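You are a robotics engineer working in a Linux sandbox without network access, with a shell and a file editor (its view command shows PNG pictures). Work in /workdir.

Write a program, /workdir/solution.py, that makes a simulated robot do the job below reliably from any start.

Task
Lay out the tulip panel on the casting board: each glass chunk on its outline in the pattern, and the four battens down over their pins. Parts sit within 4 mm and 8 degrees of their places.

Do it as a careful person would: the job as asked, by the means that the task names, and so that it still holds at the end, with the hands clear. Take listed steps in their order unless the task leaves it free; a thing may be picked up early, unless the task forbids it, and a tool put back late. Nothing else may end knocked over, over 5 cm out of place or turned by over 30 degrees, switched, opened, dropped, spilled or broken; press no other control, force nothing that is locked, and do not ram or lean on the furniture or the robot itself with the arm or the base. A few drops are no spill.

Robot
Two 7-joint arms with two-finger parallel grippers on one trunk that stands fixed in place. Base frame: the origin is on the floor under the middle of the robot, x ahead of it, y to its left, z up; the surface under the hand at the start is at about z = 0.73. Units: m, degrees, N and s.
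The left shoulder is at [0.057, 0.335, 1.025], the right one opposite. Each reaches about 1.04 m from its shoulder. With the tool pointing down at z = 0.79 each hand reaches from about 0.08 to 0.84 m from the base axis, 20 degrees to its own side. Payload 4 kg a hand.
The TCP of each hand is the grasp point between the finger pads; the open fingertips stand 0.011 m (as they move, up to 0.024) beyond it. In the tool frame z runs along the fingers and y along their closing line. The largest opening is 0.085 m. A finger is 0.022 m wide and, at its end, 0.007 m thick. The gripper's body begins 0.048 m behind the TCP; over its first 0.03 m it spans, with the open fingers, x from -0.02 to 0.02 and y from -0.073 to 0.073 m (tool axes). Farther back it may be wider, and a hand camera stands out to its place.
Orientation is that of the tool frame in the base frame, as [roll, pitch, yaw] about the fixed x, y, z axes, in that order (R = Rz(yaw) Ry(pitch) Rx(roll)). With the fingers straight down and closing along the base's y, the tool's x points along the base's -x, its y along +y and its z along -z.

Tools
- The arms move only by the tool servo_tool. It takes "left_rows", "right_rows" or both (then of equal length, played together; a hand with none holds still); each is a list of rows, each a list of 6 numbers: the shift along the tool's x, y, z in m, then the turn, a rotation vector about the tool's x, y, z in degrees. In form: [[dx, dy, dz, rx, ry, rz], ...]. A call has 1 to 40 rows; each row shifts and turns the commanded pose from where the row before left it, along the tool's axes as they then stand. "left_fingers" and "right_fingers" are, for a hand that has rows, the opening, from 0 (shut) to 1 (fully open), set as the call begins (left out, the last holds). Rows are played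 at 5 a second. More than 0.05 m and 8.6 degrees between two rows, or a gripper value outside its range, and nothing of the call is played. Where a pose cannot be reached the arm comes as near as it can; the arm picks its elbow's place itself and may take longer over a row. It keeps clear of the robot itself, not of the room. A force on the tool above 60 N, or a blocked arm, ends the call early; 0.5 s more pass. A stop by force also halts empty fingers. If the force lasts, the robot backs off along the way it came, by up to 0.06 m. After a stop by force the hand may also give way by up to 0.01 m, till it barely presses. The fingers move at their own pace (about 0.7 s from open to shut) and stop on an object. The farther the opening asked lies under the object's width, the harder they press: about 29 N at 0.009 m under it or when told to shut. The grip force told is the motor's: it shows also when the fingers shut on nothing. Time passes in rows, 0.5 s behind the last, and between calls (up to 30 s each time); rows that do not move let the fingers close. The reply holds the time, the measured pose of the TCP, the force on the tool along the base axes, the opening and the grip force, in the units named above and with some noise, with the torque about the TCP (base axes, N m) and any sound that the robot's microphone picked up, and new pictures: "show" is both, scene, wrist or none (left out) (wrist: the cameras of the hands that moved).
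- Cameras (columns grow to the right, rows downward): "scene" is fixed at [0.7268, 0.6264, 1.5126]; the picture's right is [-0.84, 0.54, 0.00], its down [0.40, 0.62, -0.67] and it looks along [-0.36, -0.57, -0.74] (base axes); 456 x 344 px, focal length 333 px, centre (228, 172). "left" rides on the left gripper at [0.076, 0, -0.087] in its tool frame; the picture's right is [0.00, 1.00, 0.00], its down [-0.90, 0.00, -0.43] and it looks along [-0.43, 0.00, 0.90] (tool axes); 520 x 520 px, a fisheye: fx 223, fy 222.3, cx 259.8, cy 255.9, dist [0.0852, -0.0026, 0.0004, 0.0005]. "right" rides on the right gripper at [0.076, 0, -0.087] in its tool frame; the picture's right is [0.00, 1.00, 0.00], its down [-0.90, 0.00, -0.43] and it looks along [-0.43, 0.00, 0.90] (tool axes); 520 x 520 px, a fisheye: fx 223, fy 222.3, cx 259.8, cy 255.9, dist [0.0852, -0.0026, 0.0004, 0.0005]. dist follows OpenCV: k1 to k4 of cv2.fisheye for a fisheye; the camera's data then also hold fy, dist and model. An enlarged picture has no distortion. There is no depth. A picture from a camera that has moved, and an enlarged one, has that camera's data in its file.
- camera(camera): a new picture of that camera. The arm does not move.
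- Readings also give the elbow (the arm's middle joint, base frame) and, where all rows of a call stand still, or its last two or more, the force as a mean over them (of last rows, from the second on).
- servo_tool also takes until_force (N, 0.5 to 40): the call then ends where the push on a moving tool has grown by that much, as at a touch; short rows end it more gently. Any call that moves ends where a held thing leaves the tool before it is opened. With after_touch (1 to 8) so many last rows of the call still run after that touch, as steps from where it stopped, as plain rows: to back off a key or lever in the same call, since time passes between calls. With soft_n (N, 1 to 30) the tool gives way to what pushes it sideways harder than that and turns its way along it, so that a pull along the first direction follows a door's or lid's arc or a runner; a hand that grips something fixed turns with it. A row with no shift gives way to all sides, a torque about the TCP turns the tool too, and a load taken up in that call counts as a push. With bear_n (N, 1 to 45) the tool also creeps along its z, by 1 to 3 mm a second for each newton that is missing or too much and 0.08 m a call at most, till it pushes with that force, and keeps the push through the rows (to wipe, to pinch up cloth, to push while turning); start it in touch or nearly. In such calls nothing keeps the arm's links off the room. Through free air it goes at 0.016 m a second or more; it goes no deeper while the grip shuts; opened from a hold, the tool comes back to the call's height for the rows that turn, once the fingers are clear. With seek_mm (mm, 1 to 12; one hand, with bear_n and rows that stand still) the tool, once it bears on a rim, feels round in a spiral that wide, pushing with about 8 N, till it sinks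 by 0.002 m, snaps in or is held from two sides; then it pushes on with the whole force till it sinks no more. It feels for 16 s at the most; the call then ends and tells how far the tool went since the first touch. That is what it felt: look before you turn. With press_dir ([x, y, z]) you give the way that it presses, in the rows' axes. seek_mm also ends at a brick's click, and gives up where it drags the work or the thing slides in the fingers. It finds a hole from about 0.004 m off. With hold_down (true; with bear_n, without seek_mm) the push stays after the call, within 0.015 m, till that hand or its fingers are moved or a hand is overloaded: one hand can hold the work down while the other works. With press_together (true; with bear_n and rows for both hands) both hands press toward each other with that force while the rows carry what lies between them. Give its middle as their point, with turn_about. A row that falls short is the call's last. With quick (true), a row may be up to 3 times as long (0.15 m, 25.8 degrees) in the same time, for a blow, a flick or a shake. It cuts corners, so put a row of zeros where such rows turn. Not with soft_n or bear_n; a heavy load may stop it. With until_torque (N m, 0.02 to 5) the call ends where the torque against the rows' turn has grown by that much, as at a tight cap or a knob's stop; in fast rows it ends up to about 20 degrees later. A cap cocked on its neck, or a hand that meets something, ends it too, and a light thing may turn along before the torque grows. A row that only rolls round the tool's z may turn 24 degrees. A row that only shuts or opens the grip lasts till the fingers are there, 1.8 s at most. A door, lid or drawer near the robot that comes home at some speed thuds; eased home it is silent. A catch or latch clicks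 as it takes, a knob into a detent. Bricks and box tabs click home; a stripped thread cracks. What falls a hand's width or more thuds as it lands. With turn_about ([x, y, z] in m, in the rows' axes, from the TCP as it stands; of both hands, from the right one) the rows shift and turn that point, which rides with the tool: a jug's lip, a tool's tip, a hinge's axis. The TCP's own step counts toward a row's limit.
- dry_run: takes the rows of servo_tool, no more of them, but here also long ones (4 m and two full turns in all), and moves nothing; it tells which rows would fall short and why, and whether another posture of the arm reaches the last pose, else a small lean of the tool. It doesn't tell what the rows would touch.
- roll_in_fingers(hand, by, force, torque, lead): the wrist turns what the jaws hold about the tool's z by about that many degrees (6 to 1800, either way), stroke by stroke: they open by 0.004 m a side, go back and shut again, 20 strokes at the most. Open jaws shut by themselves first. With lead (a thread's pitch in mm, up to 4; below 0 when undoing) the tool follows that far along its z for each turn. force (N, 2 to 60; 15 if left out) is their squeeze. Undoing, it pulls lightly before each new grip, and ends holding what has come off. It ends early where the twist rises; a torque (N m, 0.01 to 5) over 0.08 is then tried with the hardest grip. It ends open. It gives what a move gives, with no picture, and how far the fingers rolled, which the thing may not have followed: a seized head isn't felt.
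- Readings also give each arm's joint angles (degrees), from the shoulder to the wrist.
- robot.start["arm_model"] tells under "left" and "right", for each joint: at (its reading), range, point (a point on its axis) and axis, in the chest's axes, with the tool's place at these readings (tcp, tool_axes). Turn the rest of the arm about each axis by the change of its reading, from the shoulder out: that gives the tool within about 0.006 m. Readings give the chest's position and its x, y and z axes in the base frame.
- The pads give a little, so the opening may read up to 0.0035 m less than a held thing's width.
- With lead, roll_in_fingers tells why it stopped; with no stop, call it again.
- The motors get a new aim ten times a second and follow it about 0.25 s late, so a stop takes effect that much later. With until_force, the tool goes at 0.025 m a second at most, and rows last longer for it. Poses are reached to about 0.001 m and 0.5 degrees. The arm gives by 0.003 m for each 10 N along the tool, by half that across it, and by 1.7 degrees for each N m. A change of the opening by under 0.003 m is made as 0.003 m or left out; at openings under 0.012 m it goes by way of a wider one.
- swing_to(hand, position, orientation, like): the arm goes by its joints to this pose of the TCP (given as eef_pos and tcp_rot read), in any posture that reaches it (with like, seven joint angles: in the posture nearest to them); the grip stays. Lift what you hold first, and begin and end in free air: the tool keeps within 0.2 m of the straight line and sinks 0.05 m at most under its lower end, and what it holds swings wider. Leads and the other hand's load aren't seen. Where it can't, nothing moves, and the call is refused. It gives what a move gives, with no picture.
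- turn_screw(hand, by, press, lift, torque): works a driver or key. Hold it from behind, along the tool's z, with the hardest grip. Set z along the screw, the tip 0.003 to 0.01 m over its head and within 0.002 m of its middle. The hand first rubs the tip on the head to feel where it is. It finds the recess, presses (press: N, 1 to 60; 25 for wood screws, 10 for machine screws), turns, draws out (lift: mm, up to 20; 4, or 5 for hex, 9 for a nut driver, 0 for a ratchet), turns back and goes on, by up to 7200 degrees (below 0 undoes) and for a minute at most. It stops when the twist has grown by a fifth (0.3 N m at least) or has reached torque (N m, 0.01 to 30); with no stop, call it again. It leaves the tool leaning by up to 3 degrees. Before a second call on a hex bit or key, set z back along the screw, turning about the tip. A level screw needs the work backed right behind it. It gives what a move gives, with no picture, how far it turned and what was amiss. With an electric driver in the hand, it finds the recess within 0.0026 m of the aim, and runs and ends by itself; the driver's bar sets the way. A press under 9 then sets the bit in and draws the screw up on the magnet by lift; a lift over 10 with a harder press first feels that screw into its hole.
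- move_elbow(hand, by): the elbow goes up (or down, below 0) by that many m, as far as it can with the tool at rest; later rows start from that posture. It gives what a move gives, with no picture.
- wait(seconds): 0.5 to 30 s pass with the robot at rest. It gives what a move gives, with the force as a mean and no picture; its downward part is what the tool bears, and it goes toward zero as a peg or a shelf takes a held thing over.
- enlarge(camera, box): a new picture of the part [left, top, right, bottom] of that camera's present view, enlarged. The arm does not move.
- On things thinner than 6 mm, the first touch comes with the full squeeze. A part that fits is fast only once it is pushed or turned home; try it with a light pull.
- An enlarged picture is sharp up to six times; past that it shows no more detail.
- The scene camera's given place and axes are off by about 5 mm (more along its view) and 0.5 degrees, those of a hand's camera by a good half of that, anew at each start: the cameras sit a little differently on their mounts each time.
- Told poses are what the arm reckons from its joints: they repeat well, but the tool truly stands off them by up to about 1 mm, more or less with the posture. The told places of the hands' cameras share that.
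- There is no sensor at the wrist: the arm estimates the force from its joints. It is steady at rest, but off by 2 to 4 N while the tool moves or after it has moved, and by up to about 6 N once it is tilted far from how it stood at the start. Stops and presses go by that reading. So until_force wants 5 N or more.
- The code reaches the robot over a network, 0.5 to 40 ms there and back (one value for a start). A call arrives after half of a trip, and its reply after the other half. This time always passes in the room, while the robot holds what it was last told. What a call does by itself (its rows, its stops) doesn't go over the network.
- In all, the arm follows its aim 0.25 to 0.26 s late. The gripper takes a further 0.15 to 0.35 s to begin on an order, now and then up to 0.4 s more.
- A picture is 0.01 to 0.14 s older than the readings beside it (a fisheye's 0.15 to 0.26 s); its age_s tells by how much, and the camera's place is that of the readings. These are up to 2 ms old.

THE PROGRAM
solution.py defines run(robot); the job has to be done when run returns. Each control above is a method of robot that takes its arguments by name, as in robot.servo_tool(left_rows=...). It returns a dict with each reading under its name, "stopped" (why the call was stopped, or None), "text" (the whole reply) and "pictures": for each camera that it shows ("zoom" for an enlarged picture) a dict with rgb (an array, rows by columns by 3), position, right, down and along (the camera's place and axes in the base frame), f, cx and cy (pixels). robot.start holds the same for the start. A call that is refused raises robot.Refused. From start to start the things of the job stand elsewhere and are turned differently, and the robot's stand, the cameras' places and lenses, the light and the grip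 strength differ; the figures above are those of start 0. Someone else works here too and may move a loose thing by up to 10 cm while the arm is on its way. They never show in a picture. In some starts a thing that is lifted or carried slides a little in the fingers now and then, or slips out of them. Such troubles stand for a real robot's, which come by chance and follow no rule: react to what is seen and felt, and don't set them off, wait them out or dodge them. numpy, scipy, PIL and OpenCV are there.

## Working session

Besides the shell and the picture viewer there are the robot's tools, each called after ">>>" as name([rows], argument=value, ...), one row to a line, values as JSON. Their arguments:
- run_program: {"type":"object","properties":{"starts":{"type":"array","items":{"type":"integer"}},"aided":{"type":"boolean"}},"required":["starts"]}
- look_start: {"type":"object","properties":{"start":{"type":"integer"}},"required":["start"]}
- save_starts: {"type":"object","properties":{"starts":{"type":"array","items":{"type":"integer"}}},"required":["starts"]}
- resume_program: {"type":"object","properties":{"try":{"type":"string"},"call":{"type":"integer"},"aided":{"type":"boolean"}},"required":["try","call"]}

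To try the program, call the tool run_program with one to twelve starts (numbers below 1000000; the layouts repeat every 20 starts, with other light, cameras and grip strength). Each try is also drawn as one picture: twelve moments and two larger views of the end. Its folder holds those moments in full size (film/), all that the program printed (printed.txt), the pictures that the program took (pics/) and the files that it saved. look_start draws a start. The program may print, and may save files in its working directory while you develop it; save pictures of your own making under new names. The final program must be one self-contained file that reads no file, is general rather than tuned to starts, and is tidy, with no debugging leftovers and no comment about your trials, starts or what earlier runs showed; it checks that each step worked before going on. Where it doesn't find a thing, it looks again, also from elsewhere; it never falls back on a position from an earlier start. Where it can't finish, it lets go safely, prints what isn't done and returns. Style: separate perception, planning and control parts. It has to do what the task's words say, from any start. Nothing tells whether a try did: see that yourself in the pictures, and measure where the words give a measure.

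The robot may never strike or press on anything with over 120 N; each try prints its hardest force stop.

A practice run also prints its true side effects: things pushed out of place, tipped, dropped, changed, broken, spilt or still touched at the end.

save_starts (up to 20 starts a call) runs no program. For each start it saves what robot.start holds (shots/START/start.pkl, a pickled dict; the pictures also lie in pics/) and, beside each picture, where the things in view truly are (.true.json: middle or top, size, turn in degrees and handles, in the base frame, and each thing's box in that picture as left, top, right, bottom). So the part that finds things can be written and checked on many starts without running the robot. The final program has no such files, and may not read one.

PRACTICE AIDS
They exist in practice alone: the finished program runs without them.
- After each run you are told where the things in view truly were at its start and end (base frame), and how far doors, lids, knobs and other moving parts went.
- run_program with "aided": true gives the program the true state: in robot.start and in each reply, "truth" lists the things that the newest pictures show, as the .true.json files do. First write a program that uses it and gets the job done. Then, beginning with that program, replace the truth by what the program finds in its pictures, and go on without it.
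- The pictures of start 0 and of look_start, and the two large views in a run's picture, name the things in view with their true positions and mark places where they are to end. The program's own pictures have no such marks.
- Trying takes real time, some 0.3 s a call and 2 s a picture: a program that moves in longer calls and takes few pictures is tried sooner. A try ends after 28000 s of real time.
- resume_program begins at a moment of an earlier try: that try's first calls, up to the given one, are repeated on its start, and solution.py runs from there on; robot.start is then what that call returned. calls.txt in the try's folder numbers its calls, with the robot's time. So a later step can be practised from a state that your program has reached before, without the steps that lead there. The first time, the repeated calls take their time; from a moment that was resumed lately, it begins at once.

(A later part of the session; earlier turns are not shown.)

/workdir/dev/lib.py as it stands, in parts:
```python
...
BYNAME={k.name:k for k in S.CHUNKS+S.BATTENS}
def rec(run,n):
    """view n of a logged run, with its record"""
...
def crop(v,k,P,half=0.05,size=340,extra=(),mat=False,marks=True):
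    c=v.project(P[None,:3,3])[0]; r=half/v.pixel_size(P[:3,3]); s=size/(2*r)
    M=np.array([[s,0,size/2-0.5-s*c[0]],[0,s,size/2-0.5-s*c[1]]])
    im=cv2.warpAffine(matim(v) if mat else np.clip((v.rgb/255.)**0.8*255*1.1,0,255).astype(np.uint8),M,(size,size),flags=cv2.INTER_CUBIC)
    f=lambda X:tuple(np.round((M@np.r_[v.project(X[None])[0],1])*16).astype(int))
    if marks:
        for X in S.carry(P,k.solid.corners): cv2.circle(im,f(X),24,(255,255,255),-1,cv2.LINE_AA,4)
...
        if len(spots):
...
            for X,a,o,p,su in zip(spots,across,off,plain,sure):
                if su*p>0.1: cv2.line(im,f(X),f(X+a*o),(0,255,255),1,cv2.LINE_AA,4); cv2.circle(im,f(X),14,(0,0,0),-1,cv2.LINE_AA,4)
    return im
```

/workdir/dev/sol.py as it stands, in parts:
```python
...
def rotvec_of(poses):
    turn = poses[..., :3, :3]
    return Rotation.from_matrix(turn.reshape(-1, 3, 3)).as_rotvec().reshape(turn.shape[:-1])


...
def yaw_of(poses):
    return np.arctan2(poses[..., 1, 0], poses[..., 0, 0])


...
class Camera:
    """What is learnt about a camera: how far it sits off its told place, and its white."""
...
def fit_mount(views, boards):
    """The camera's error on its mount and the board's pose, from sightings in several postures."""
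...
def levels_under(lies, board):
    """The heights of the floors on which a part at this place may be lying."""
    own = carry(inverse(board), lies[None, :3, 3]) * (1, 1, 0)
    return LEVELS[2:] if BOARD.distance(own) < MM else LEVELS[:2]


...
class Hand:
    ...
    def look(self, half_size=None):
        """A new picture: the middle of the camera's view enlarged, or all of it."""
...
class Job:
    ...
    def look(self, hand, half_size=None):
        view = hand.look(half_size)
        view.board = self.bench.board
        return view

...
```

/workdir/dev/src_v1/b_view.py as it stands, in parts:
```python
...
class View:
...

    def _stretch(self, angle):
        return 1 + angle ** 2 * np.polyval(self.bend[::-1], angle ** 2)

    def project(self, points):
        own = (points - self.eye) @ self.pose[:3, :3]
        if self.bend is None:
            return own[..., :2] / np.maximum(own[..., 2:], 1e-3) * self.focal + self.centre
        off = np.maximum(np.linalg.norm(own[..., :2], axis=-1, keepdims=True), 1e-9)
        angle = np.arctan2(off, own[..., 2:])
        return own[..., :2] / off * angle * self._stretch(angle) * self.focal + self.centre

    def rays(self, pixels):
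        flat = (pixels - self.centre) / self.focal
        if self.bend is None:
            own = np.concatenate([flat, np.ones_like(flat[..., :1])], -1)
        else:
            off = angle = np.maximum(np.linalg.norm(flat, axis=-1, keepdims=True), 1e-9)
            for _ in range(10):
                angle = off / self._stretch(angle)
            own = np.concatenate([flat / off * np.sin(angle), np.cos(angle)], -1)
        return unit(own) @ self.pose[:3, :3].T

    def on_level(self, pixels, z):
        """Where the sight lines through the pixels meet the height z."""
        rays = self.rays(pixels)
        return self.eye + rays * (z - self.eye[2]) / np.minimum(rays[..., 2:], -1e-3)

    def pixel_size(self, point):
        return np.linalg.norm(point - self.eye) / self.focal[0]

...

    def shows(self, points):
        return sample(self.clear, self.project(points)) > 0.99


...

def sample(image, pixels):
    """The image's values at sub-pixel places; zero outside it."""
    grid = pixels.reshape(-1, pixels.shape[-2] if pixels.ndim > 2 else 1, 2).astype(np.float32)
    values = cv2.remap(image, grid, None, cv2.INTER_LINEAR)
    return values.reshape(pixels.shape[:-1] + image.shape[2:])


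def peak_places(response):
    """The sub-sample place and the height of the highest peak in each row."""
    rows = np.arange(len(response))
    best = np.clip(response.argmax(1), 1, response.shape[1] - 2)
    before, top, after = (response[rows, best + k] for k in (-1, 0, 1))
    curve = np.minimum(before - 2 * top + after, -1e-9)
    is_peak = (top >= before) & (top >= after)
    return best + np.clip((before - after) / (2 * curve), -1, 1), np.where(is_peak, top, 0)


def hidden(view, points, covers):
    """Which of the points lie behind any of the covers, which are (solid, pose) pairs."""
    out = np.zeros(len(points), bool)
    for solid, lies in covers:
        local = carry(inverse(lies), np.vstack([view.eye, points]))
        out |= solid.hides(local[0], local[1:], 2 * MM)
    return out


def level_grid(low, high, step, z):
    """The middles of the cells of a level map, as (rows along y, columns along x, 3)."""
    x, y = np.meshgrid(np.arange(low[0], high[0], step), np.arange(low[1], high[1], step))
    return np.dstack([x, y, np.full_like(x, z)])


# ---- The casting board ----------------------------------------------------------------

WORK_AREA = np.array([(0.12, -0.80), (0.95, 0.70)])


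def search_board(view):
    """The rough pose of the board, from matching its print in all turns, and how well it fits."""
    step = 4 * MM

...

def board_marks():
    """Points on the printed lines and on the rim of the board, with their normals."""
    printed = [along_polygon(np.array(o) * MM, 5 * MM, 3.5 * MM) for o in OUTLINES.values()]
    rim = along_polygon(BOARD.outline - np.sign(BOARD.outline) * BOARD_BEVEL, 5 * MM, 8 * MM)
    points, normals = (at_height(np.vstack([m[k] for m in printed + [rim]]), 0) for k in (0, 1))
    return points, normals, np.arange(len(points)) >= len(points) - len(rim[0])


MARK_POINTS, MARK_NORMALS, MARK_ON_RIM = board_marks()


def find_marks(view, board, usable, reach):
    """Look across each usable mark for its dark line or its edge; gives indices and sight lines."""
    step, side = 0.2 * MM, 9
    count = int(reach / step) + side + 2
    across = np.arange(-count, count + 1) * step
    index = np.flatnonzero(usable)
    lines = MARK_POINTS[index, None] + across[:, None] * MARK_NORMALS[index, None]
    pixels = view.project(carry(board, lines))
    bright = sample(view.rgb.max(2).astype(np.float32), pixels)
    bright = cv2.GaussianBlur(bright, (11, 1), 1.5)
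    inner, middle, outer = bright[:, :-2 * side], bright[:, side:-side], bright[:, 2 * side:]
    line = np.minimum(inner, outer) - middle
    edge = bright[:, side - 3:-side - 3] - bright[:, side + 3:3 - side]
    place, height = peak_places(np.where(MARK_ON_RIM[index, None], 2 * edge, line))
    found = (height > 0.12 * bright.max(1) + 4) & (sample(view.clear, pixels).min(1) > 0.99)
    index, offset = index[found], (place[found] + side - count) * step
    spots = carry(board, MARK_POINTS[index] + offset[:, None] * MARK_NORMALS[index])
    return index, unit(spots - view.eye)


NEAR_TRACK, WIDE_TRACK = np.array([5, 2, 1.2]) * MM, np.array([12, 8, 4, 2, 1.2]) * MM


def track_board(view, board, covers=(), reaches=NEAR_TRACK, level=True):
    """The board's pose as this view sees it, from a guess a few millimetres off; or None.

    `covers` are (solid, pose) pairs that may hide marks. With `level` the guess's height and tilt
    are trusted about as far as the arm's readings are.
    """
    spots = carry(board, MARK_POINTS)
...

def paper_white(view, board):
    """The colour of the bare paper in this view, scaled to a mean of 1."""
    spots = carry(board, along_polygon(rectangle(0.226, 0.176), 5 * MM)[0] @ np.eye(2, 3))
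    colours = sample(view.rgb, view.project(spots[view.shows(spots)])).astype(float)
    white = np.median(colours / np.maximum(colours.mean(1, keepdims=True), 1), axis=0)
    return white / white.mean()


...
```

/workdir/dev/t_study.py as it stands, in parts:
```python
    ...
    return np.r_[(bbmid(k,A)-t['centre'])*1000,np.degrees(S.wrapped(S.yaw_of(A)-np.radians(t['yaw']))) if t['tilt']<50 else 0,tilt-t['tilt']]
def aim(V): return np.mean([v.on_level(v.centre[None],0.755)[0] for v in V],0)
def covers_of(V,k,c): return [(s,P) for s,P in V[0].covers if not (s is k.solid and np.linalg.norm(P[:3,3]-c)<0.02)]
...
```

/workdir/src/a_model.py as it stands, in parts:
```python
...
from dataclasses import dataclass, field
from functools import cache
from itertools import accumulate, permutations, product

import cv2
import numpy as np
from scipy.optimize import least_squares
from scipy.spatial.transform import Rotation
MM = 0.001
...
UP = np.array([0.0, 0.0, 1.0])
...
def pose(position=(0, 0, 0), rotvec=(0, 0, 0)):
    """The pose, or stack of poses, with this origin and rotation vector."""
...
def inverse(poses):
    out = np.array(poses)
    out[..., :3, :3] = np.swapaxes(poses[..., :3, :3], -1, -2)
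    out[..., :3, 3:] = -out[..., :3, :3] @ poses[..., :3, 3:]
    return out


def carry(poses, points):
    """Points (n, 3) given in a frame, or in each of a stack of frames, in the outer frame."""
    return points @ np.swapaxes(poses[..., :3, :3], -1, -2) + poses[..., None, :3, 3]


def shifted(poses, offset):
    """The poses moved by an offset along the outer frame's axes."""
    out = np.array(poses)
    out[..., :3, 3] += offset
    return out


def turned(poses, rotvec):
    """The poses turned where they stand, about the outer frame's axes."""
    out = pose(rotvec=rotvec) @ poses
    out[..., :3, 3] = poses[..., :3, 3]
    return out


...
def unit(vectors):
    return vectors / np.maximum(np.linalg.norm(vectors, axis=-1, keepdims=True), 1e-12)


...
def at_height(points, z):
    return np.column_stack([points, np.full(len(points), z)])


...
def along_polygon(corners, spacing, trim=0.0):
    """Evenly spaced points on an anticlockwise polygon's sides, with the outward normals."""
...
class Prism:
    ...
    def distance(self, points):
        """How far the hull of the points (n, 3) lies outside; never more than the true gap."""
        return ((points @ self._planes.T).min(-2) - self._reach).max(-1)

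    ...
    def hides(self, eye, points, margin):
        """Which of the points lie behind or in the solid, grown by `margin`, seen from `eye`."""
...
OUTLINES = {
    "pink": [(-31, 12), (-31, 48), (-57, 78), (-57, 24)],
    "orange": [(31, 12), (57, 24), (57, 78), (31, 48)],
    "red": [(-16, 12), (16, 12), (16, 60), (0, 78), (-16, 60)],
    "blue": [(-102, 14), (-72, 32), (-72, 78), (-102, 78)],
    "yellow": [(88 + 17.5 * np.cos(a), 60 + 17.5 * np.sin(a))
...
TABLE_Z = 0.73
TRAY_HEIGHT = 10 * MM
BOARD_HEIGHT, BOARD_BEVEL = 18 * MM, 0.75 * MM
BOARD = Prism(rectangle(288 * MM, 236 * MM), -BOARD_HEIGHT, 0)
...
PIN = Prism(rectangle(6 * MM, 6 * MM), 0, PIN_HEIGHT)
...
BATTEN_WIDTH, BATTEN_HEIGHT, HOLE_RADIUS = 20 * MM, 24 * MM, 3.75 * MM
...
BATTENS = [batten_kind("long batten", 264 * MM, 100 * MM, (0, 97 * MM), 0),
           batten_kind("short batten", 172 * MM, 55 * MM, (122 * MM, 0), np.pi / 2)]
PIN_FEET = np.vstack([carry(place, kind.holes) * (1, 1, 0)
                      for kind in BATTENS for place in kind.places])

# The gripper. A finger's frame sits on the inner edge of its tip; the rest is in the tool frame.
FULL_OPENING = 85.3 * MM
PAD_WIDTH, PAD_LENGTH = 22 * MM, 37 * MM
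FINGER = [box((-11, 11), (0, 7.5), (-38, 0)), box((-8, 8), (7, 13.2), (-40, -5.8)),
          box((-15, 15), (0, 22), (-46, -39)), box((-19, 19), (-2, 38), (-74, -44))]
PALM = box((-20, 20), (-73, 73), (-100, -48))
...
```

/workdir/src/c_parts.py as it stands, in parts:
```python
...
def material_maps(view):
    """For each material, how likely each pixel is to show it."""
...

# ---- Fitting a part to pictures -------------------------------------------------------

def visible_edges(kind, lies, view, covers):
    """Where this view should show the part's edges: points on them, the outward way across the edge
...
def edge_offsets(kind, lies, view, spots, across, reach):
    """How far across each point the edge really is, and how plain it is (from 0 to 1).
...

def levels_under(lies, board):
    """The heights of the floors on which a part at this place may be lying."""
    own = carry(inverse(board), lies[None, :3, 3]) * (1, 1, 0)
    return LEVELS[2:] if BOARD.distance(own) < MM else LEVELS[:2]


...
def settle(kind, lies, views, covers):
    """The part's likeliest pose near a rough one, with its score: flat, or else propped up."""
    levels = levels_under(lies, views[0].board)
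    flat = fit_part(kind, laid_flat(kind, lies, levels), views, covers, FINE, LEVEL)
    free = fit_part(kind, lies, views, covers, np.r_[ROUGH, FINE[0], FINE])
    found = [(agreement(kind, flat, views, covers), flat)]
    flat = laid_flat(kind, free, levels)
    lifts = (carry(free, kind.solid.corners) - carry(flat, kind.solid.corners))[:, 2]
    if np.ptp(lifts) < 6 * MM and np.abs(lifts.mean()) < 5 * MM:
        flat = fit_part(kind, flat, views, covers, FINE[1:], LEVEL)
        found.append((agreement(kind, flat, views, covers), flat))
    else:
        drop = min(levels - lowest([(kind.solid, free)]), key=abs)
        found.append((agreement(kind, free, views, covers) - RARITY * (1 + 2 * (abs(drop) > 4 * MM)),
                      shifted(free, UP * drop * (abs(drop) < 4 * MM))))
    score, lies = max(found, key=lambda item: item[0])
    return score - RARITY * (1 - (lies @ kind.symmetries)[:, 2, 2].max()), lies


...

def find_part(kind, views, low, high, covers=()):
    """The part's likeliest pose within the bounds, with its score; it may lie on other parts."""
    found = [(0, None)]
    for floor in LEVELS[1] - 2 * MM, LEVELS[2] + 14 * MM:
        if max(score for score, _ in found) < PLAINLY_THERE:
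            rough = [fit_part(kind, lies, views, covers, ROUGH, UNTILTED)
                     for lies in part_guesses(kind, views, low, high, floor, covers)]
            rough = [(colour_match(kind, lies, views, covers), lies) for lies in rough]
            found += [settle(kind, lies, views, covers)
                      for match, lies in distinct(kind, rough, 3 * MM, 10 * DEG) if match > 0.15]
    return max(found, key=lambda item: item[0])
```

View /workdir/view/a.png

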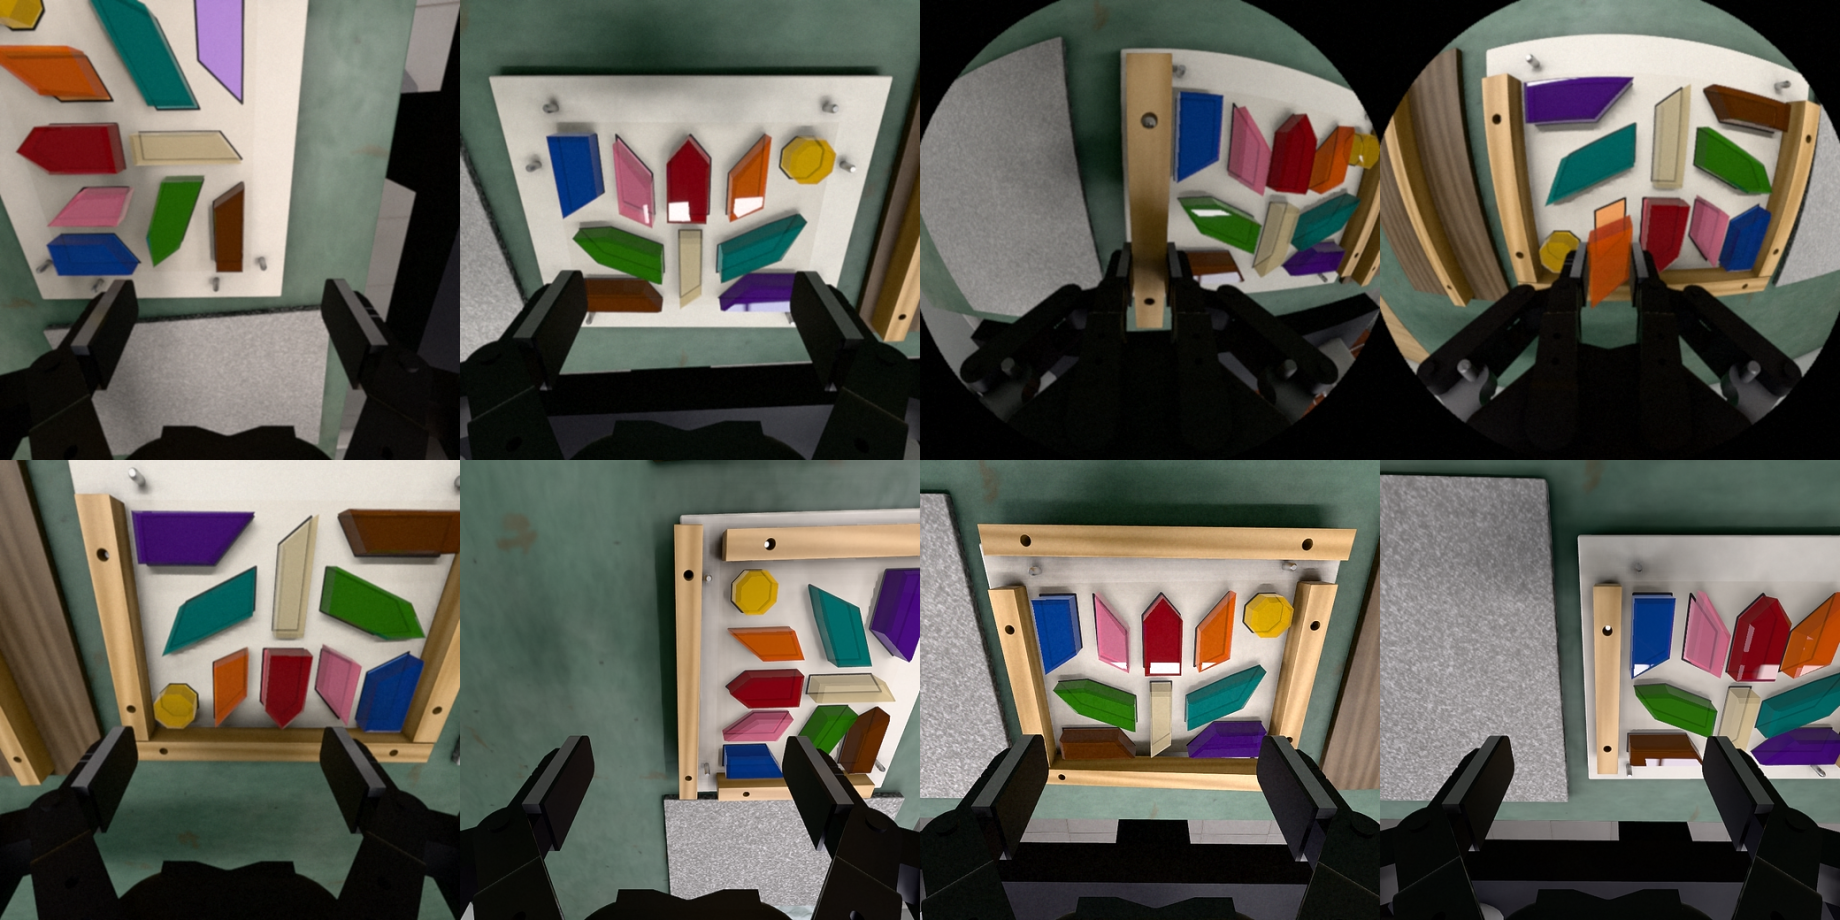

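```bash
cd /workdir; python - <<'E'
v=open('src/b_view.py').read(); p=open('src/c_parts.py').read()
head=v[:v.index('def sample(')]
open('src/b_view.py','w').write(head+'''def sample(image, pixels):
    """The image's values at sub-pixel places; zero outside it."""
    shape = pixels.shape[:-1] + image.shape[2:]
    if pixels.size == 0:
        return np.zeros(shape, image.dtype)
    grid = pixels.reshape(-1, pixels.shape[-2] if pixels.ndim > 2 else 1, 2).astype(np.float32)
    return cv2.remap(image, grid, None, cv2.INTER_LINEAR).reshape(shape)


def level_grid(low, high, step, z):
    """The middles of the cells of a level map, as (rows along y, columns along x, 3)."""
    x, y = np.meshgrid(np.arange(low[0], high[0], step), np.arange(low[1], high[1], step))
    return np.dstack([x, y, np.full_like(x, z)])


# ---- Fitting poses to edges -----------------------------------------------------------

LINE_WIDTH = 1.8 * MM
FREE, UNTILTED, LEVEL = np.array([(1, 1, 1, 1, 1, 1), (1, 1, 1, 0, 0, 1), (1, 1, 0, 0, 0, 1)])
ROUGH, FINE = np.array([10, 6]) * MM, np.array([5, 3, 2]) * MM


class Edges(NamedTuple):
    """Where a view should show edges, and what was found there."""
    spots: np.ndarray
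    across: np.ndarray  # The outward way, square to the edge and to the line of sight.
    trust: np.ndarray  # How well an edge can be expected to show, from 0 to 1.
    offset: np.ndarray  # How far across it was found.
    plain: np.ndarray  # How plainly, from 0 to 1.

    def hits(self, slack):
        """How well each edge lies at its spot, allowing for the view as a whole being a little off."""
        pull = self.across.T * self.trust * self.plain
        shift = np.linalg.solve(pull @ self.across + np.eye(3), pull @ self.offset)
        misses = self.offset - self.across @ unit(shift) * min(np.linalg.norm(shift), 1.2 * MM)
        return self.trust * self.plain * np.exp(-(misses / slack) ** 2)


def find_edges(view, spots, across, trust, reach, shade, dark_line=False):
    """Look across each spot for a drop in `shade`, a function of pixels, or for a dark line."""
    if len(spots) == 0:
        return Edges(spots, across, trust, trust, trust)
    step = max(0.6 * view.pixel_size(spots.mean(0)), reach / 12)
    side = max(2, round(LINE_WIDTH / step)) if dark_line else 2
    count = int(reach / step) + side + 3
    offsets = np.arange(-count, count + 1) * step
    pixels = view.project(spots[:, None] + offsets[:, None] * across[:, None])
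    profile = cv2.GaussianBlur(shade(pixels), (7, 1), 1.1)
    inner, middle, outer = profile[:, :-2 * side], profile[:, side:-side], profile[:, 2 * side:]
    response = np.minimum(inner, outer) - middle if dark_line else inner - outer
    before, peak, after = response[:, :-2], response[:, 1:-1], response[:, 2:]
    offsets = offsets[side + 1:-side - 1]
    nearness = np.maximum(1 - 0.4 * (offsets / reach) ** 2, 0)
    height = np.tanh(peak) * (peak >= np.maximum(before, after)) * nearness
    best = np.arange(len(spots)), height.argmax(1)
    bend = np.minimum(before - 2 * peak + after, -1e-9)[best]
    offset = offsets[best[1]] + step * np.clip((before - after)[best] / (2 * bend), -1, 1)
    is_clear = view.shows(spots + (offset + 4 * step)[:, None] * across)
    return Edges(spots, across, trust, offset, np.clip(height[best] / 0.7, 0, 1) ** 2 * is_clear)


def fit_pose(edges_of, lies, size, views, reaches, freedom, axes=np.eye(3)):
    """Move a thing till its edges lie on those in the pictures, looked for within each reach.

    `freedom` marks the shifts and turns, along the columns of `axes`, that are allowed. Besides,
    blur may swell or shrink the shape, and each view as a whole may be off by a little.
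    """
    basis = np.kron(np.eye(2), axes) * freedom * np.repeat([1, 1 / size], 3)
    for reach in reaches:
        rows, offsets, weights = [], [], []
        for view, which in zip(views, np.eye(len(views))):
            spots, across, trust, offset, plain = edges_of(lies, view, reach)
            motion = np.hstack([across, np.cross(spots - lies[:3, 3], across)]) @ basis
            rows.append(np.column_stack([motion, trust, np.kron(which, across)]))
            offsets.append(offset)
            weights.append(plain * trust * MM / max(view.pixel_size(lies[:3, 3]), 0.4 * MM))
        rows, offsets, weights = np.vstack(rows), np.hstack(offsets), np.hstack(weights)
        firmness = weights.sum() * (1 if reach > 3 * MM else 0.05) + 1
        damping = np.diag([0.05] * 6 + [firmness] * (rows.shape[1] - 6))
        change = np.zeros(rows.shape[1])
        for tolerance in reach * np.array([1, 0.5, 0.35, 0.25]):
            pull = rows.T * weights / (1 + ((rows @ change - offsets) / tolerance) ** 2)
            change = np.linalg.solve(pull @ rows + damping, pull @ offsets)
        change = basis @ change[:6]
        lies = turned(shifted(lies, change[:3]), change[3:])
    return lies


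def checked_edges(edges_of, lies, view):
    """The edges found close to where they should be, and how well each lies there."""
    slack = 0.3 * MM + 1.2 * view.pixel_size(lies[:3, 3])
    edges = edges_of(lies, view, min(1.2 * MM + 1.5 * slack, FINE[0]))
    return edges, edges.hits(slack)
''')
s=open('src/b_view.py').read()
s=s.replace('''    def shows(self, points):
        return sample(self.clear, self.project(points)) > 0.99
''','''    def shows(self, points, covers=()):
        """Which of the points are in sight, and not behind the covers: (solid, pose) pairs."""
        shown = sample(self.clear, self.project(points)) > 0.99
        for solid, lies in covers:
            own = carry(inverse(lies), np.vstack([self.eye, points]))
            shown &= ~solid.hides(own[0], own[1:], 2 * MM)
        return shown
''')
open('src/b_view.py','w').write(s)
mat=p[:p.index('# ---- Fitting a part to pictures')]
tail=p[p.index('def levels_under'):]
open('src/c_parts.py','w').write(mat+'''# ---- The parts ------------------------------------------------------------------------

LEVELS = TABLE_Z + np.array([0, TRAY_HEIGHT, BOARD_HEIGHT])
MAP_STEP = 3 * MM
PLAINLY_THERE, THERE, RARITY = 0.55, 0.38, 0.05


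def part_outline(kind, covers, lies, view):
    """The spots, outward ways and trust of the part's edges that this view should show."""
    eye = carry(inverse(lies), view.eye[None])[0]
    facing = (kind.solid.normals @ eye - kind.solid.offsets) / np.linalg.norm(eye)
    shown = np.clip(facing / 0.25, 0, 1)  # A face seen at a grazing angle is hard to make out.
    if kind.is_batten:  # Wood that looks upward is lit better, so all edges of the top show.
        shown *= np.clip(0.4 + 0.8 * kind.solid.normals @ lies[2, :3], 0.4, 1)
    points, ways, faces = kind.marks
    step = shown[faces[:, 0]] - shown[faces[:, 1]] * (faces[:, 0] != faces[:, 1])
    across = unit(np.cross(ways, points - eye)) * np.sign(step)[:, None] @ lies[:3, :3].T
    spots = carry(lies, points)
    used = np.flatnonzero(np.abs(step) > 0.3)
    used = used[view.shows(spots[used], covers)]
    spots, trust = spots[used], step[used] ** 2
    if not kind.is_batten:  # The line printed round a chunk's place confuses edges near it.
        behind = view.on_level(spots, view.board[2, 3])
        own = carry(inverse(view.board @ kind.places[0]), behind) * (1, 1, 0)
        trust[kind.solid.distance(own[:, None]) < 2.5 * MM] *= 0.2
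    return spots, across[used], trust


def part_edges(kind, covers, lies, view, reach):
    """A wide search for the part's edges goes by its material, a narrow one by its top's look."""
    if "shades" not in view.cache:
        rgb = cv2.GaussianBlur(view.rgb.astype(np.float32), (0, 0), 0.7)
        view.cache["shades"] = rgb - 0.6 * rgb.mean(2, keepdims=True)

    def likeness(pixels):
        top = view.project(carry(lies, kind.marks[0][::3] * 0.5) + UP * 6 * MM)
        unlike = sample(view.cache["shades"], pixels) - np.median(sample(view.cache["shades"], top), 0)
        return -1.6 * np.log(np.linalg.norm(unlike, axis=-1) + 10)

    shade = partial(sample, material_maps(view)[kind.colour]) if reach > FINE[0] else likeness
    return find_edges(view, *part_outline(kind, covers, lies, view), reach, shade)


def fit_part(kind, lies, views, covers, *how):
    return fit_pose(partial(part_edges, kind, covers), lies, kind.radius, views, *how)


def colour_match(kind, lies, views, covers):
    """How much more of the part's material lies just within its edges than just outside them."""
    total, count = 0, 5
    for view in views:
        spots, across, trust = part_outline(kind, covers, lies, view)
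        probes = spots[:, None] + np.array([[-4], [-2], [2], [4]]) * MM * across[:, None]
        material = sample(material_maps(view)[kind.colour], view.project(probes))
        total += trust @ material @ (0.5, 0.5, -0.5, -0.5)
        count += trust.sum()
    return total / count


def agreement(kind, lies, views, covers):
    """How well the pictures show the part at this pose: from 0 (not at all) to about 1."""
    totals, counts = np.zeros(2), np.array([4.0, 2.0])
    for view in views:
        edges, hits = checked_edges(partial(part_edges, kind, covers), lies, view)
        off_holes = carry(inverse(lies), edges.spots)[:, None, :2] - kind.holes[:, :2]
        on_hole = (np.linalg.norm(off_holes, axis=-1) < 1.1 * HOLE_RADIUS).any(1)
        totals += np.bincount(on_hole, hits, 2)
        counts += np.bincount(on_hole, edges.trust, 2)
    score = totals[0] / counts[0]
    score += 0.4 * (totals[1] - 0.4 * score * (counts[1] - 2)) / counts[1]  # Holes tell top from side.
    return score * np.clip(colour_match(kind, lies, views, covers) / 0.45, 0, 1)


'''+tail.replace("np.r_[ROUGH, FINE[0], FINE])","np.r_[ROUGH, FINE[0], FINE], FREE)").replace("def find_part(kind, views, low, high, covers=()):","def find_part(kind, views, low, high, covers):"))
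sb=v[v.index('# ---- The casting board'):v.index('def board_marks')]
rest=v[v.index('def paper_white'):]
open('src/c_plate.py','w').write('\n\n'+sb+'''def board_marks():
    """Points on the printed lines and on the rim of the board, with their outward normals."""
    printed = [along_polygon(np.array(o) * MM, 5 * MM, 3.5 * MM) for o in OUTLINES.values()]
    rim = along_polygon(BOARD.outline - np.sign(BOARD.outline) * BOARD_BEVEL, 5 * MM, 8 * MM)
    points, normals = (at_height(np.vstack([m[k] for m in printed + [rim]]), 0) for k in (0, 1))
    return points, normals, np.arange(len(points)) >= len(points) - len(rim[0])


MARK_POINTS, MARK_NORMALS, MARK_ON_RIM = board_marks()


def board_edges(riders, covers, board, view, reach):
    """The board's print, its far rims, and the edges of its riders: (kind, pose on the board) pairs."""
    solids = [(kind.solid, board @ lies) for kind, lies in riders]
    spots, normals = carry(board, MARK_POINTS), MARK_NORMALS @ board[:3, :3].T
    rays = unit(spots - view.eye)
    usable = view.shows(spots, [*solids, *covers, *pins(board)]) & (rays[:, 2] < -0.45)
    across = unit(np.cross(rays, np.cross(UP, normals)))
    on_far_rim = MARK_ON_RIM & ((rays * normals).sum(1) > 0)

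    def brightness(pixels):
        return 2 * np.log(sample(view.rgb, pixels).max(-1) + np.float32(20))

    found = [find_edges(view, spots[used], across[used], np.ones(used.sum()), reach, brightness, is_line)
             for used, is_line in ((usable & ~MARK_ON_RIM, True), (usable & on_far_rim, False))]
    for i, (kind, lies) in enumerate(riders):
        edges = part_edges(kind, [*solids[:i], *solids[i + 1:], *covers], board @ lies, view, reach)
        found.append(edges._replace(trust=0.3 * edges.trust))
    return Edges(*map(np.concatenate, zip(*found)))


def track_board(board, views, riders, covers, reaches, freedom=LEVEL):
    """The board's pose, from a guess that is within the first reach; or None."""
    edges_of = partial(board_edges, riders, covers)
    board = fit_pose(edges_of, board, 0.1, views, reaches, freedom)
    checks = [checked_edges(edges_of, board, view) for view in views]
    is_seen = all(hits.sum() > 0.5 * (edges.trust.sum() + 10) for edges, hits in checks)
    return board if is_seen else None


'''+rest)
s=open('src/a_model.py').read()
s=s.replace("from functools import cache\n","from functools import cache, partial\n").replace("product\n\nimport cv2","product\nfrom typing import NamedTuple\n\nimport cv2")
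s=s.replace('''                      for kind in BATTENS for place in kind.places])
''','''                      for kind in BATTENS for place in kind.places])


def pins(board):
    return [(PIN, board @ pose(foot)) for foot in PIN_FEET]

''')
open('src/a_model.py','w').write(s)
s=open('src/b_view.py').read()
s=s.replace('''    def on_level(self, pixels, z):
        """Where the sight lines through the pixels meet the height z."""
        rays = self.rays(pixels)
''','''    def on_level(self, points, z):
        """Where the lines of sight to the points meet the height z."""
        rays = points - self.eye
''')
a=s.index('    def rays(self'); b=s.index('    def on_level')
s=s[:a]+s[b:]
s=s.replace('''    def _stretch(self, angle):
        return 1 + angle ** 2 * np.polyval(self.bend[::-1], angle ** 2)

''','').replace('''        return own[..., :2] / off * angle * self._stretch(angle) * self.focal + self.centre
''','''        angle *= 1 + angle ** 2 * np.polyval(self.bend[::-1], angle ** 2)
        return own[..., :2] / off * angle * self.focal + self.centre
''')
open('src/b_view.py','w').write(s)
l=open('dev/lib.py').read()
l=l.replace('''        spots,across,sure,_=S.visible_edges(k,P,v,())
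        if len(spots):
            off,plain=S.edge_offsets(k,P,v,spots,across,0.003)
''','''        spots,across,sure,off,plain=S.part_edges(k,(),P,v,0.003)
        if len(spots):
''')
open('dev/lib.py','w').write(l)
l=open('dev/t_study.py').read()
l=l.replace("v.on_level(v.centre[None],0.755)[0]","v.on_level(v.eye+v.told[:3,2],0.755)")
open('dev/t_study.py','w').write(l)
E
grep -n "rays\|on_level" src/*.py | head; cd dev; python -c "import lib"; (python t_study.py 011_start1 > /tmp/a.txt & python t_study.py 011_start0 015_start4[58] 015_start5 > /tmp/b.txt; wait); cat /tmp/a.txt /tmp/b.txt | grep -v "ABSENT 0.0"
```

```text
src/a_model.py:29:    position, rotvec = np.broadcast_arrays(np.asarray(position, float), np.asarray(rotvec, float))
src/b_view.py:38:    def on_level(self, points, z):
src/b_view.py:40:        rays = points - self.eye
src/b_view.py:41:        return self.eye + rays * (z - self.eye[2]) / np.minimum(rays[..., 2:], -1e-3)
src/c_parts.py:96:        behind = view.on_level(spots, view.board[2, 3])
src/c_plate.py:50:    rays = unit(spots - view.eye)
src/c_plate.py:51:    usable = view.shows(spots, [*solids, *covers, *pins(board)]) & (rays[:, 2] < -0.45)
src/c_plate.py:52:    across = unit(np.cross(rays, np.cross(UP, normals)))
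src/c_plate.py:53:    on_far_rim = MARK_ON_RIM & ((rays * normals).sum(1) > 0)
011_start1 yellow chunk [179, 180] 0.58 t0 [0.3 0.1 0.  0.  0. ] 
011_start1 brown chunk [214, 215] 0.57 t0 [ 0.1 -1.   0.   0.2  0. ] 
011_start1 long batten [259, 260] ABSENT 1.10
58 median [-0.34 -0.02  0.    0.1   0.  ] mad [0.44 0.31 0.   0.2  0.  ] scores [0.57 0.68 0.79 1.04] time 1.7115130200982094
011_start0 orange chunk [22, 23] 0.59 t0 [-0.7 -0.1  0.  -0.8  0. ] 
011_start0 yellow chunk [37, 38] 0.55 t0 [-1.  -0.3  0.  -0.2  0. ] 
011_start0 yellow chunk [40, 41] 0.56 t0 [-1.1 -0.   0.  -0.3  0. ] 
011_start0 cream chunk [45, 46] 0.56 t0 [-0.8 -0.5 -0.  -0.7  0. ] 
011_start0 purple chunk [80, 81] 0.57 t11 [-0.9 -0.3  0.  -0.3 -0.5] 
011_start0 yellow chunk [270, 271] 0.50 t0 [ 0.3 -0.7  0.   0.4  0. ] 
015_start45 cream chunk [23, 24] 0.57 t0 [-0.9  1.4  0.   0.   0. ] 
015_start53 green chunk [15, 16] 0.70 t0 [-1.   2.2 -0.  -0.2  0. ] BAD
015_start53 purple chunk [19, 20] 0.57 t23 [-1.4  1.   1.1  0.3  2.4] 
81 median [-0.2   0.19  0.   -0.17  0.  ] mad [0.67 0.53 0.   0.21 0.  ] scores [0.5  0.61 0.73 1.  ] time 1.480573183224525
```

```bash
cd /workdir/dev; cat > t_board2.py <<'E'
from t_study import *
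WIDE=np.array([12,8,4,2,1.2,1.2])*S.MM
def retell(v,nom): v.told=v.d['tool']@nom
for run in sorted(glob.glob('/workdir/runs/01[15]_*')):
    N=len(glob.glob(run+'/views/*')); V=[rec(run,n) for n in range(1,min(N,14))]; out=[]
    for h in S.HANDS[::-1]:
        C=[v for v in V if v.d['hand']==h and v.d['stack'][-1]=='calibrate']
        nom=S.pose([0.0763,0,-0.087])@S.pose(rotvec=S.rotvec_of(S.inverse(C[0].d['tool'])@C[0].told))
        for v in C: v.camera=S.Camera(); retell(v,nom)
        Bs=[S.track_board(v.d['board'],[v],[],[],WIDE,S.FREE) for v in C]
        if any(b is None for b in Bs): print(run,h,'FAIL',[b is None for b in Bs]); continue
        m,B=S.fit_mount(C,Bs); res=np.array([(v.told@m@S.inverse(v.pose)@b)[:3,3]-B[:3,3] for v,b in zip(C,Bs)])
        T=[t for t in C[0].d['truth'] if t['name']=='casting board'][0]
        print(run[-7:],h,(m[:3,3]*1000).round(1),np.degrees(S.rotvec_of(m)),'res',res.std(0)*1000,'err',((B[:2,3]-T['centre'][:2])*1000).round(1),round(np.degrees(S.yaw_of(B)),2))
E
python t_board2.py; cat > t1.py <<'E'
from t_study import *
for run in ('011_start0','011_start1'):
    N=len(glob.glob(f'/workdir/runs/{run}/views/*')); line=[]
    for n in range(15,N+1):
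        v=rec(run,n)
        if v.d['stack'][-1] not in ('check','put_home','inspect'): continue
        if run=='011_start0' and 145<n<250: continue
        B=v.d['board']; Tb=[t for t in v.d['truth'] if t['name']=='casting board']
        if not Tb: continue
        riders=[(BYNAME[k],S.inverse(B)@P) for k,P in v.d['parts'] if P is not None and len(S.levels_under(P,B))==1]
        b=S.fit_pose(S.partial(S.board_edges,riders,v.load),B,0.1,[v],np.array([5,3,2,1.2])*S.MM,S.LEVEL)
        e,h=S.checked_edges(S.partial(S.board_edges,riders,v.load),b,v)
        d=(b[:2,3]-Tb[0]['centre'][:2])*1000
        line.append(f"{n}{v.d['stack'][-1][0]}{len(riders)} {h.sum()/(e.trust.sum()+10):.2f}/{e.trust.sum():.0f} {d[0]:.1f},{d[1]:.1f},{np.degrees(S.yaw_of(b)):.1f}")
    print(run,' | '.join(line))
E
python t1.py
```

```text
_start0 right [1.1 2.8 1.4] [-0.19 -0.1   0.17] res [0.25 0.28 0.23] err [-0.1 -0. ] -94.32
_start0 left [ 1.3 -3.2  2.4] [-0.17 -0.29  0.46] res [0.31 0.11 0.3 ] err [-0.6 -0.2] -94.11
_start1 right [ 0.4 -1.5  5.9] [-0.31  0.14 -0.02] res [0.26 0.31 0.36] err [-0.  -0.9] -89.07
_start1 left [-0.9  0.3  4.7] [-0.11  0.16 -0.4 ] res [0.28 0.4  0.71] err [ 0.8 -0.7] -88.9
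start43 right [ 2.8 -0.1  5.1] [-0.1   0.13  0.15] res [0.22 0.22 0.24] err [-0.1 -0.3] -177.29
start43 left [-2.   1.5  4.5] [-0.25  0.28  0.21] res [0.16 0.16 0.47] err [-0.1 -0.4] -177.1
start45 right [ 0.7 -2.6 -2.1] [-0.32 -0.34  0.11] res [0.08 0.09 0.27] err [-0.3 -0.1] -172.22
start45 left [-2.7  1.1 -0.6] [-0.1  -0.18 -0.02] res [0.12 0.1  0.16] err [-0.2  0.5] -172.23
start48 right [ 0.5 -3.3 -2.2] [-0.24  0.21 -0.36] res [0.26 0.08 0.27] err [-0.3 -0.9] 11.56
start48 left [ 0.5 -0.1 -1.6] [-0.06 -0.5  -0.43] res [0.34 0.35 0.59] err [-0.9 -0.9] 11.2
start50 right [-2.1 -4.6  3.3] [-0.65 -0.09  0.24] res [0.2  0.42 0.16] err [ 0.4 -0.3] 12.16
start50 left [1.5 1.9 3.5] [ 0.09  0.46 -0.24] res [0.3  0.19 0.21] err [ 0.8 -0.6] 12.62
start53 right [-1.   0.5  1.2] [-0.51 -0.   -0.2 ] res [0.19 0.39 0.13] err [0.8 0.4] 8.3
start53 left [ 1.2 -1.9 -3.2] [ 0.07 -0.09  0.06] res [0.1  0.11 0.04] err [0.8 0.7] 8.46
start55 right [3.5 0.6 3.5] [-0.15  0.09  0.56] res [0.15 0.21 0.06] err [0.2 0.6] 173.88
start55 left [1.6 1.6 0.1] [-0.13 -0.02  0.17] res [0.27 0.11 0.26] err [0.6 1.1] 173.89
011_start0 18p0 0.68/296 -0.5,-0.7,-94.2 | 19c1 0.68/351 -1.4,-0.1,-94.3 | 25p1 0.70/252 0.1,-1.1,-94.2 | 26c2 0.71/333 -1.2,-0.7,-94.2 | 30p2 0.86/376 -0.9,-0.3,-93.7 | 31c3 0.87/365 -1.1,-0.0,-94.2 | 35p3 0.52/140 -2.1,-0.8,-94.1 | 36c4 0.53/243 -1.6,0.3,-94.3 | 43p4 0.68/295 0.1,-0.9,-94.1 | 44c5 0.84/247 -0.6,0.1,-94.2 | 48p5 0.81/271 -0.5,-0.7,-94.1 | 49c6 0.82/283 -1.4,-0.6,-94.2 | 53p6 0.74/193 -1.1,-0.5,-94.1 | 54c7 0.66/285 -1.3,-0.7,-94.3 | 58p7 0.73/234 -0.3,-0.7,-94.3 | 59c8 0.77/251 -0.7,-0.7,-94.3 | 63p8 0.66/114 -1.4,-0.3,-93.9 | 66p8 0.67/111 -1.3,-0.2,-94.1 | 69p8 0.68/110 -1.7,-0.4,-94.1 | 72p8 0.67/111 -1.1,-0.7,-94.0 | 78p8 0.69/201 -2.9,-0.5,-94.2 | 79c9 0.69/197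 -2.3,-0.8,-94.2 | 83p9 0.54/173 -1.4,-2.7,-94.4 | 84c10 0.67/175 -1.6,-0.2,-94.3 | 85i10 0.72/253 0.3,-0.1,-94.2 | 86i10 0.77/238 -0.4,-0.2,-94.3 | 92p9 0.79/174 0.8,-0.7,-94.2 | 93c10 0.73/193 -0.2,-0.0,-94.2 | 97p9 0.69/173 -0.7,0.9,-94.1 | 98c10 0.73/192 -0.4,0.5,-94.2 | 107i10 0.78/239 0.3,0.1,-94.3 | 108i10 0.77/251 0.2,-0.1,-94.1 | 115p10 0.71/199 0.1,-0.2,-94.3 | 116c11 0.78/229 0.7,-0.3,-94.3 | 120p11 0.64/191 -1.0,0.8,-94.2 | 123p11 0.62/183 -1.5,0.7,-94.3 | 124c12 0.73/233 -0.3,0.4,-94.2 | 128p12 0.75/198 0.5,0.2,-94.1 | 129p12 0.74/173 -0.0,0.8,-94.2 | 130p12 0.73/171 0.2,0.7,-94.1 | 131p12 0.73/172 0.1,1.0,-94.1 | 135p12 0.63/141 1.3,0.6,-94.4 | 138p12 0.67/173 1.4,0.0,-94.3 | 141p12 0.67/174 1.4,0.1,-94.3 | 144p12 0.65/171 1.2,-0.2,-94.1 | 251p13 0.50/115 0.9,-0.8,-94.6 | 254p13 0.50/115 1.2,-0.7,-94.6 | 257i13 0.54/239 0.6,0.5,-94.1 | 258i13 0.64/184 -0.3,0.5,-94.3 | 264p12 0.59/194 -0.2,1.2,-94.2 | 265c13 0.43/155 -0.4,0.8,-94.4
011_start1 18p0 0.91/260 1.3,-1.8,-88.3 | 19c1 0.91/345 0.7,-1.3,-88.9 | 25p0 0.92/263 1.1,-1.1,-88.8 | 26c1 0.92/344 0.7,-1.6,-88.9 | 30p1 0.89/234 0.2,-2.1,-88.7 | 31c2 0.91/329 0.1,-1.6,-88.9 | 35p2 0.87/216 0.3,-1.9,-88.8 | 36c3 0.91/323 0.2,-1.7,-88.9 | 40p3 0.89/317 -1.7,-1.4,-88.9 | 41c4 0.90/285 -0.6,-0.6,-88.7 | 45p4 0.86/134 -0.8,-2.7,-88.8 | 46c5 0.81/233 -0.7,-2.5,-88.8 | 50p5 0.93/267 -1.5,-0.5,-88.6 | 51c6 0.88/283 -1.2,-0.7,-88.7 | 55p6 0.82/190 0.5,0.0,-88.7 | 56c7 0.84/333 0.4,-0.2,-88.8 | 60p7 0.86/193 -1.3,-2.2,-88.7 | 61c8 0.87/311 -0.4,-2.2,-88.8 | 65p8 0.77/155 -0.4,0.1,-88.8 | 66c9 0.78/226 -0.2,0.1,-88.9 | 88p7 0.76/271 -0.4,0.3,-88.7 | 89c8 0.72/222 -0.9,-0.6,-88.7 | 126p8 0.75/201 -0.8,-0.8,-88.7 | 127c9 0.71/199 -0.8,-1.4,-88.7 | 131p9 0.76/87 -2.0,-1.6,-88.7 | 138p9 0.65/165 -0.2,-0.6,-89.1 | 139c10 0.72/174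 -0.3,-0.3,-89.0 | 158i10 0.76/254 1.1,-0.9,-89.2 | 159i10 0.75/269 1.5,0.3,-89.2 | 163p9 0.83/182 0.9,0.2,-88.7 | 164c10 0.81/314 0.2,0.0,-88.9 | 218i9 0.69/285 0.6,-0.8,-89.2 | 219i9 0.72/286 1.2,0.1,-89.0 | 223p8 0.85/163 1.1,-0.7,-89.2 | 224c9 0.76/292 1.4,-0.5,-89.1 | 225i9 0.75/284 1.1,0.7,-89.2 | 226i9 0.73/275 1.4,0.4,-89.1 | 230p9 0.64/223 1.4,-0.4,-89.0 | 231c10 0.74/247 1.1,-0.7,-89.1 | 235p10 0.68/222 0.2,0.9,-89.1 | 236c11 0.71/273 1.8,0.8,-89.1 | 240p11 0.75/192 1.6,0.2,-88.9 | 241c12 0.25/300 18.0,-0.4,-89.2 | 247p12 0.33/188 19.0,-0.1,-89.1 | 254p12 0.34/182 18.2,0.3,-88.8 | 257p12 0.32/161 3.1,-6.3,-89.0 | 258c13 0.23/285 2.9,-0.1,-88.9 | 266p12 0.18/174 4.7,1.5,-89.0 | 273p12 0.26/133 5.7,4.5,-88.7 | 283p12 0.19/157 4.7,1.5,-89.0 | 286p12 0.33/160 2.8,-4.0,-89.0 | 287c13 0.16/274 4.5,4.2,-86.9 | 290i13 0.10/284 1.1,6.2,-88.8 | 291i13 0.27/248 -0.7,12.3,-88.7
```

```bash
cd /workdir/dev; grep -n "v23[6-9]\|v24[0-8]" -A1 ../runs/011_start1/log.txt | cut -c1-170 | head -40; python - <<'E'
from lib import *
for n in (236,237,238,239,240,241,242,247):
    v=rec('011_start1',n); print(n,v.d['stack'],[(t['name'][:7],t['centre'],t['yaw']) for t in v.d['truth'] if t['name'] in('casting board','red glass chunk')],v.d['board'][:2,3]*1000)
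E
```

```text
523: 2801 r2038 c630   board v236 [492.4  -2.4 748.5] y-89.17 err[1.4 0.6]
524: 2801 r2038 c630   confirm short batten v236 1.07 moved [-0.6  0.1  0. ] at[490 120 760] t0/0 err[1.9 0.6 0.4] y-0 home 0.7 0.1
525- 2801 r2038 c630 LAY long batten 1
526: 2814 r2047 c634   find long batten v237,238 0.89 at[ 489 -212  752] t0/0 err[0.9 0.1 0. ] y0
527- 2816 r2047 c634   one_handed r lean0 spare7.0 tip[27  0 -4] > r lean0 spare5.7 tip[27  0 -4]
528: 2822 r2055 c636   confirm long batten v239 1.03 moved [-0.2  0.   0. ] at[ 489 -212  752] t0/0 err[0.7 0.1 0. ] y0 
529- 2826 r2061 c638   took w0.0 [ 0.3 -0.1 -1.1]
530: 2836 r2070 c641   board v240 [509.2  -3.  748.7] y-90.68 err[18.2  0. ]
531- 2842 r2076 c642   lowered [0.6 0.1 0.2] [-0.1 -0.1 -0. ] F [-0.6 -0.3  6.2] False
532: 2846 r2081 c646   NO board v241 [509.2  -3.  748.7] y-90.68 err[18.2  0. ]
533: 2857 r2089 c650   find long batten v242,243 0.98 at[608  -4 760] t0/0 err[0.6 0.7 0. ] y0
534- 2857 r2089 c650 LAY long batten 1
535: 2869 r2102 c654   find long batten v244,245 0.85 at[ 493 -312  752] t0/0 err[0.5 0.1 0. ] y0
536- 2870 r2102 c654   one_handed r lean0 spare7.0 tip[27  0 -4] > r lean0 spare2.6 tip[27  0 -4]
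537: 2875 r2109 c656   confirm long batten v246 1.02 moved [0.5 0.5 0. ] at[ 493 -311  752] t0/0 err[1.  0.7 0. ] y0 
538- 2878 r2115 c658   took w0.0 [ 0.2 -0.5 -0.9]
539: 2888 r2124 c661   NO board v247 [509.2  -3.  748.7] y-90.68 err[18.2  0. ]
540- 2927 r2145 c667   TROUBLE find_board the casting board was not found
236 ['lay', 'check'] [('casting', [0.491, -0.003, 0.747], -89.0), ('red gla', [0.535, -0.004, 0.759], -89.0)] [490.9   -2.77]
237 ['lay', 'study'] [('casting', [0.491, -0.003, 0.747], -89.0), ('red gla', [0.535, -0.004, 0.759], -89.0)] [492.39  -2.42]
238 ['lay', 'study'] [('casting', [0.491, -0.003, 0.747], -89.0), ('red gla', [0.535, -0.004, 0.759], -89.0)] [492.39  -2.42]
239 ['lay', 'pick'] [('casting', [0.491, -0.003, 0.747], -89.0), ('red gla', [0.535, -0.004, 0.759], -89.0)] [492.39  -2.42]
240 ['lay', 'put_home'] [('casting', [0.491, -0.003, 0.747], -89.0), ('red gla', [0.535, -0.004, 0.759], -89.0)] [492.39  -2.42]
241 ['lay', 'check'] [('casting', [0.491, -0.003, 0.747], -89.0), ('red gla', [0.535, -0.004, 0.759], -89.0)] [509.23  -2.95]
242 ['lay', 'check', 'study'] [('casting', [0.491, -0.003, 0.747], -89.0), ('red gla', [0.535, -0.004, 0.759], -89.0)] [509.23  -2.95]
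247 ['lay', 'put_home'] [('casting', [0.491, -0.003, 0.747], -89.0), ('red gla', [0.535, -0.004, 0.759], -89.0)] [509.23  -2.95]
```

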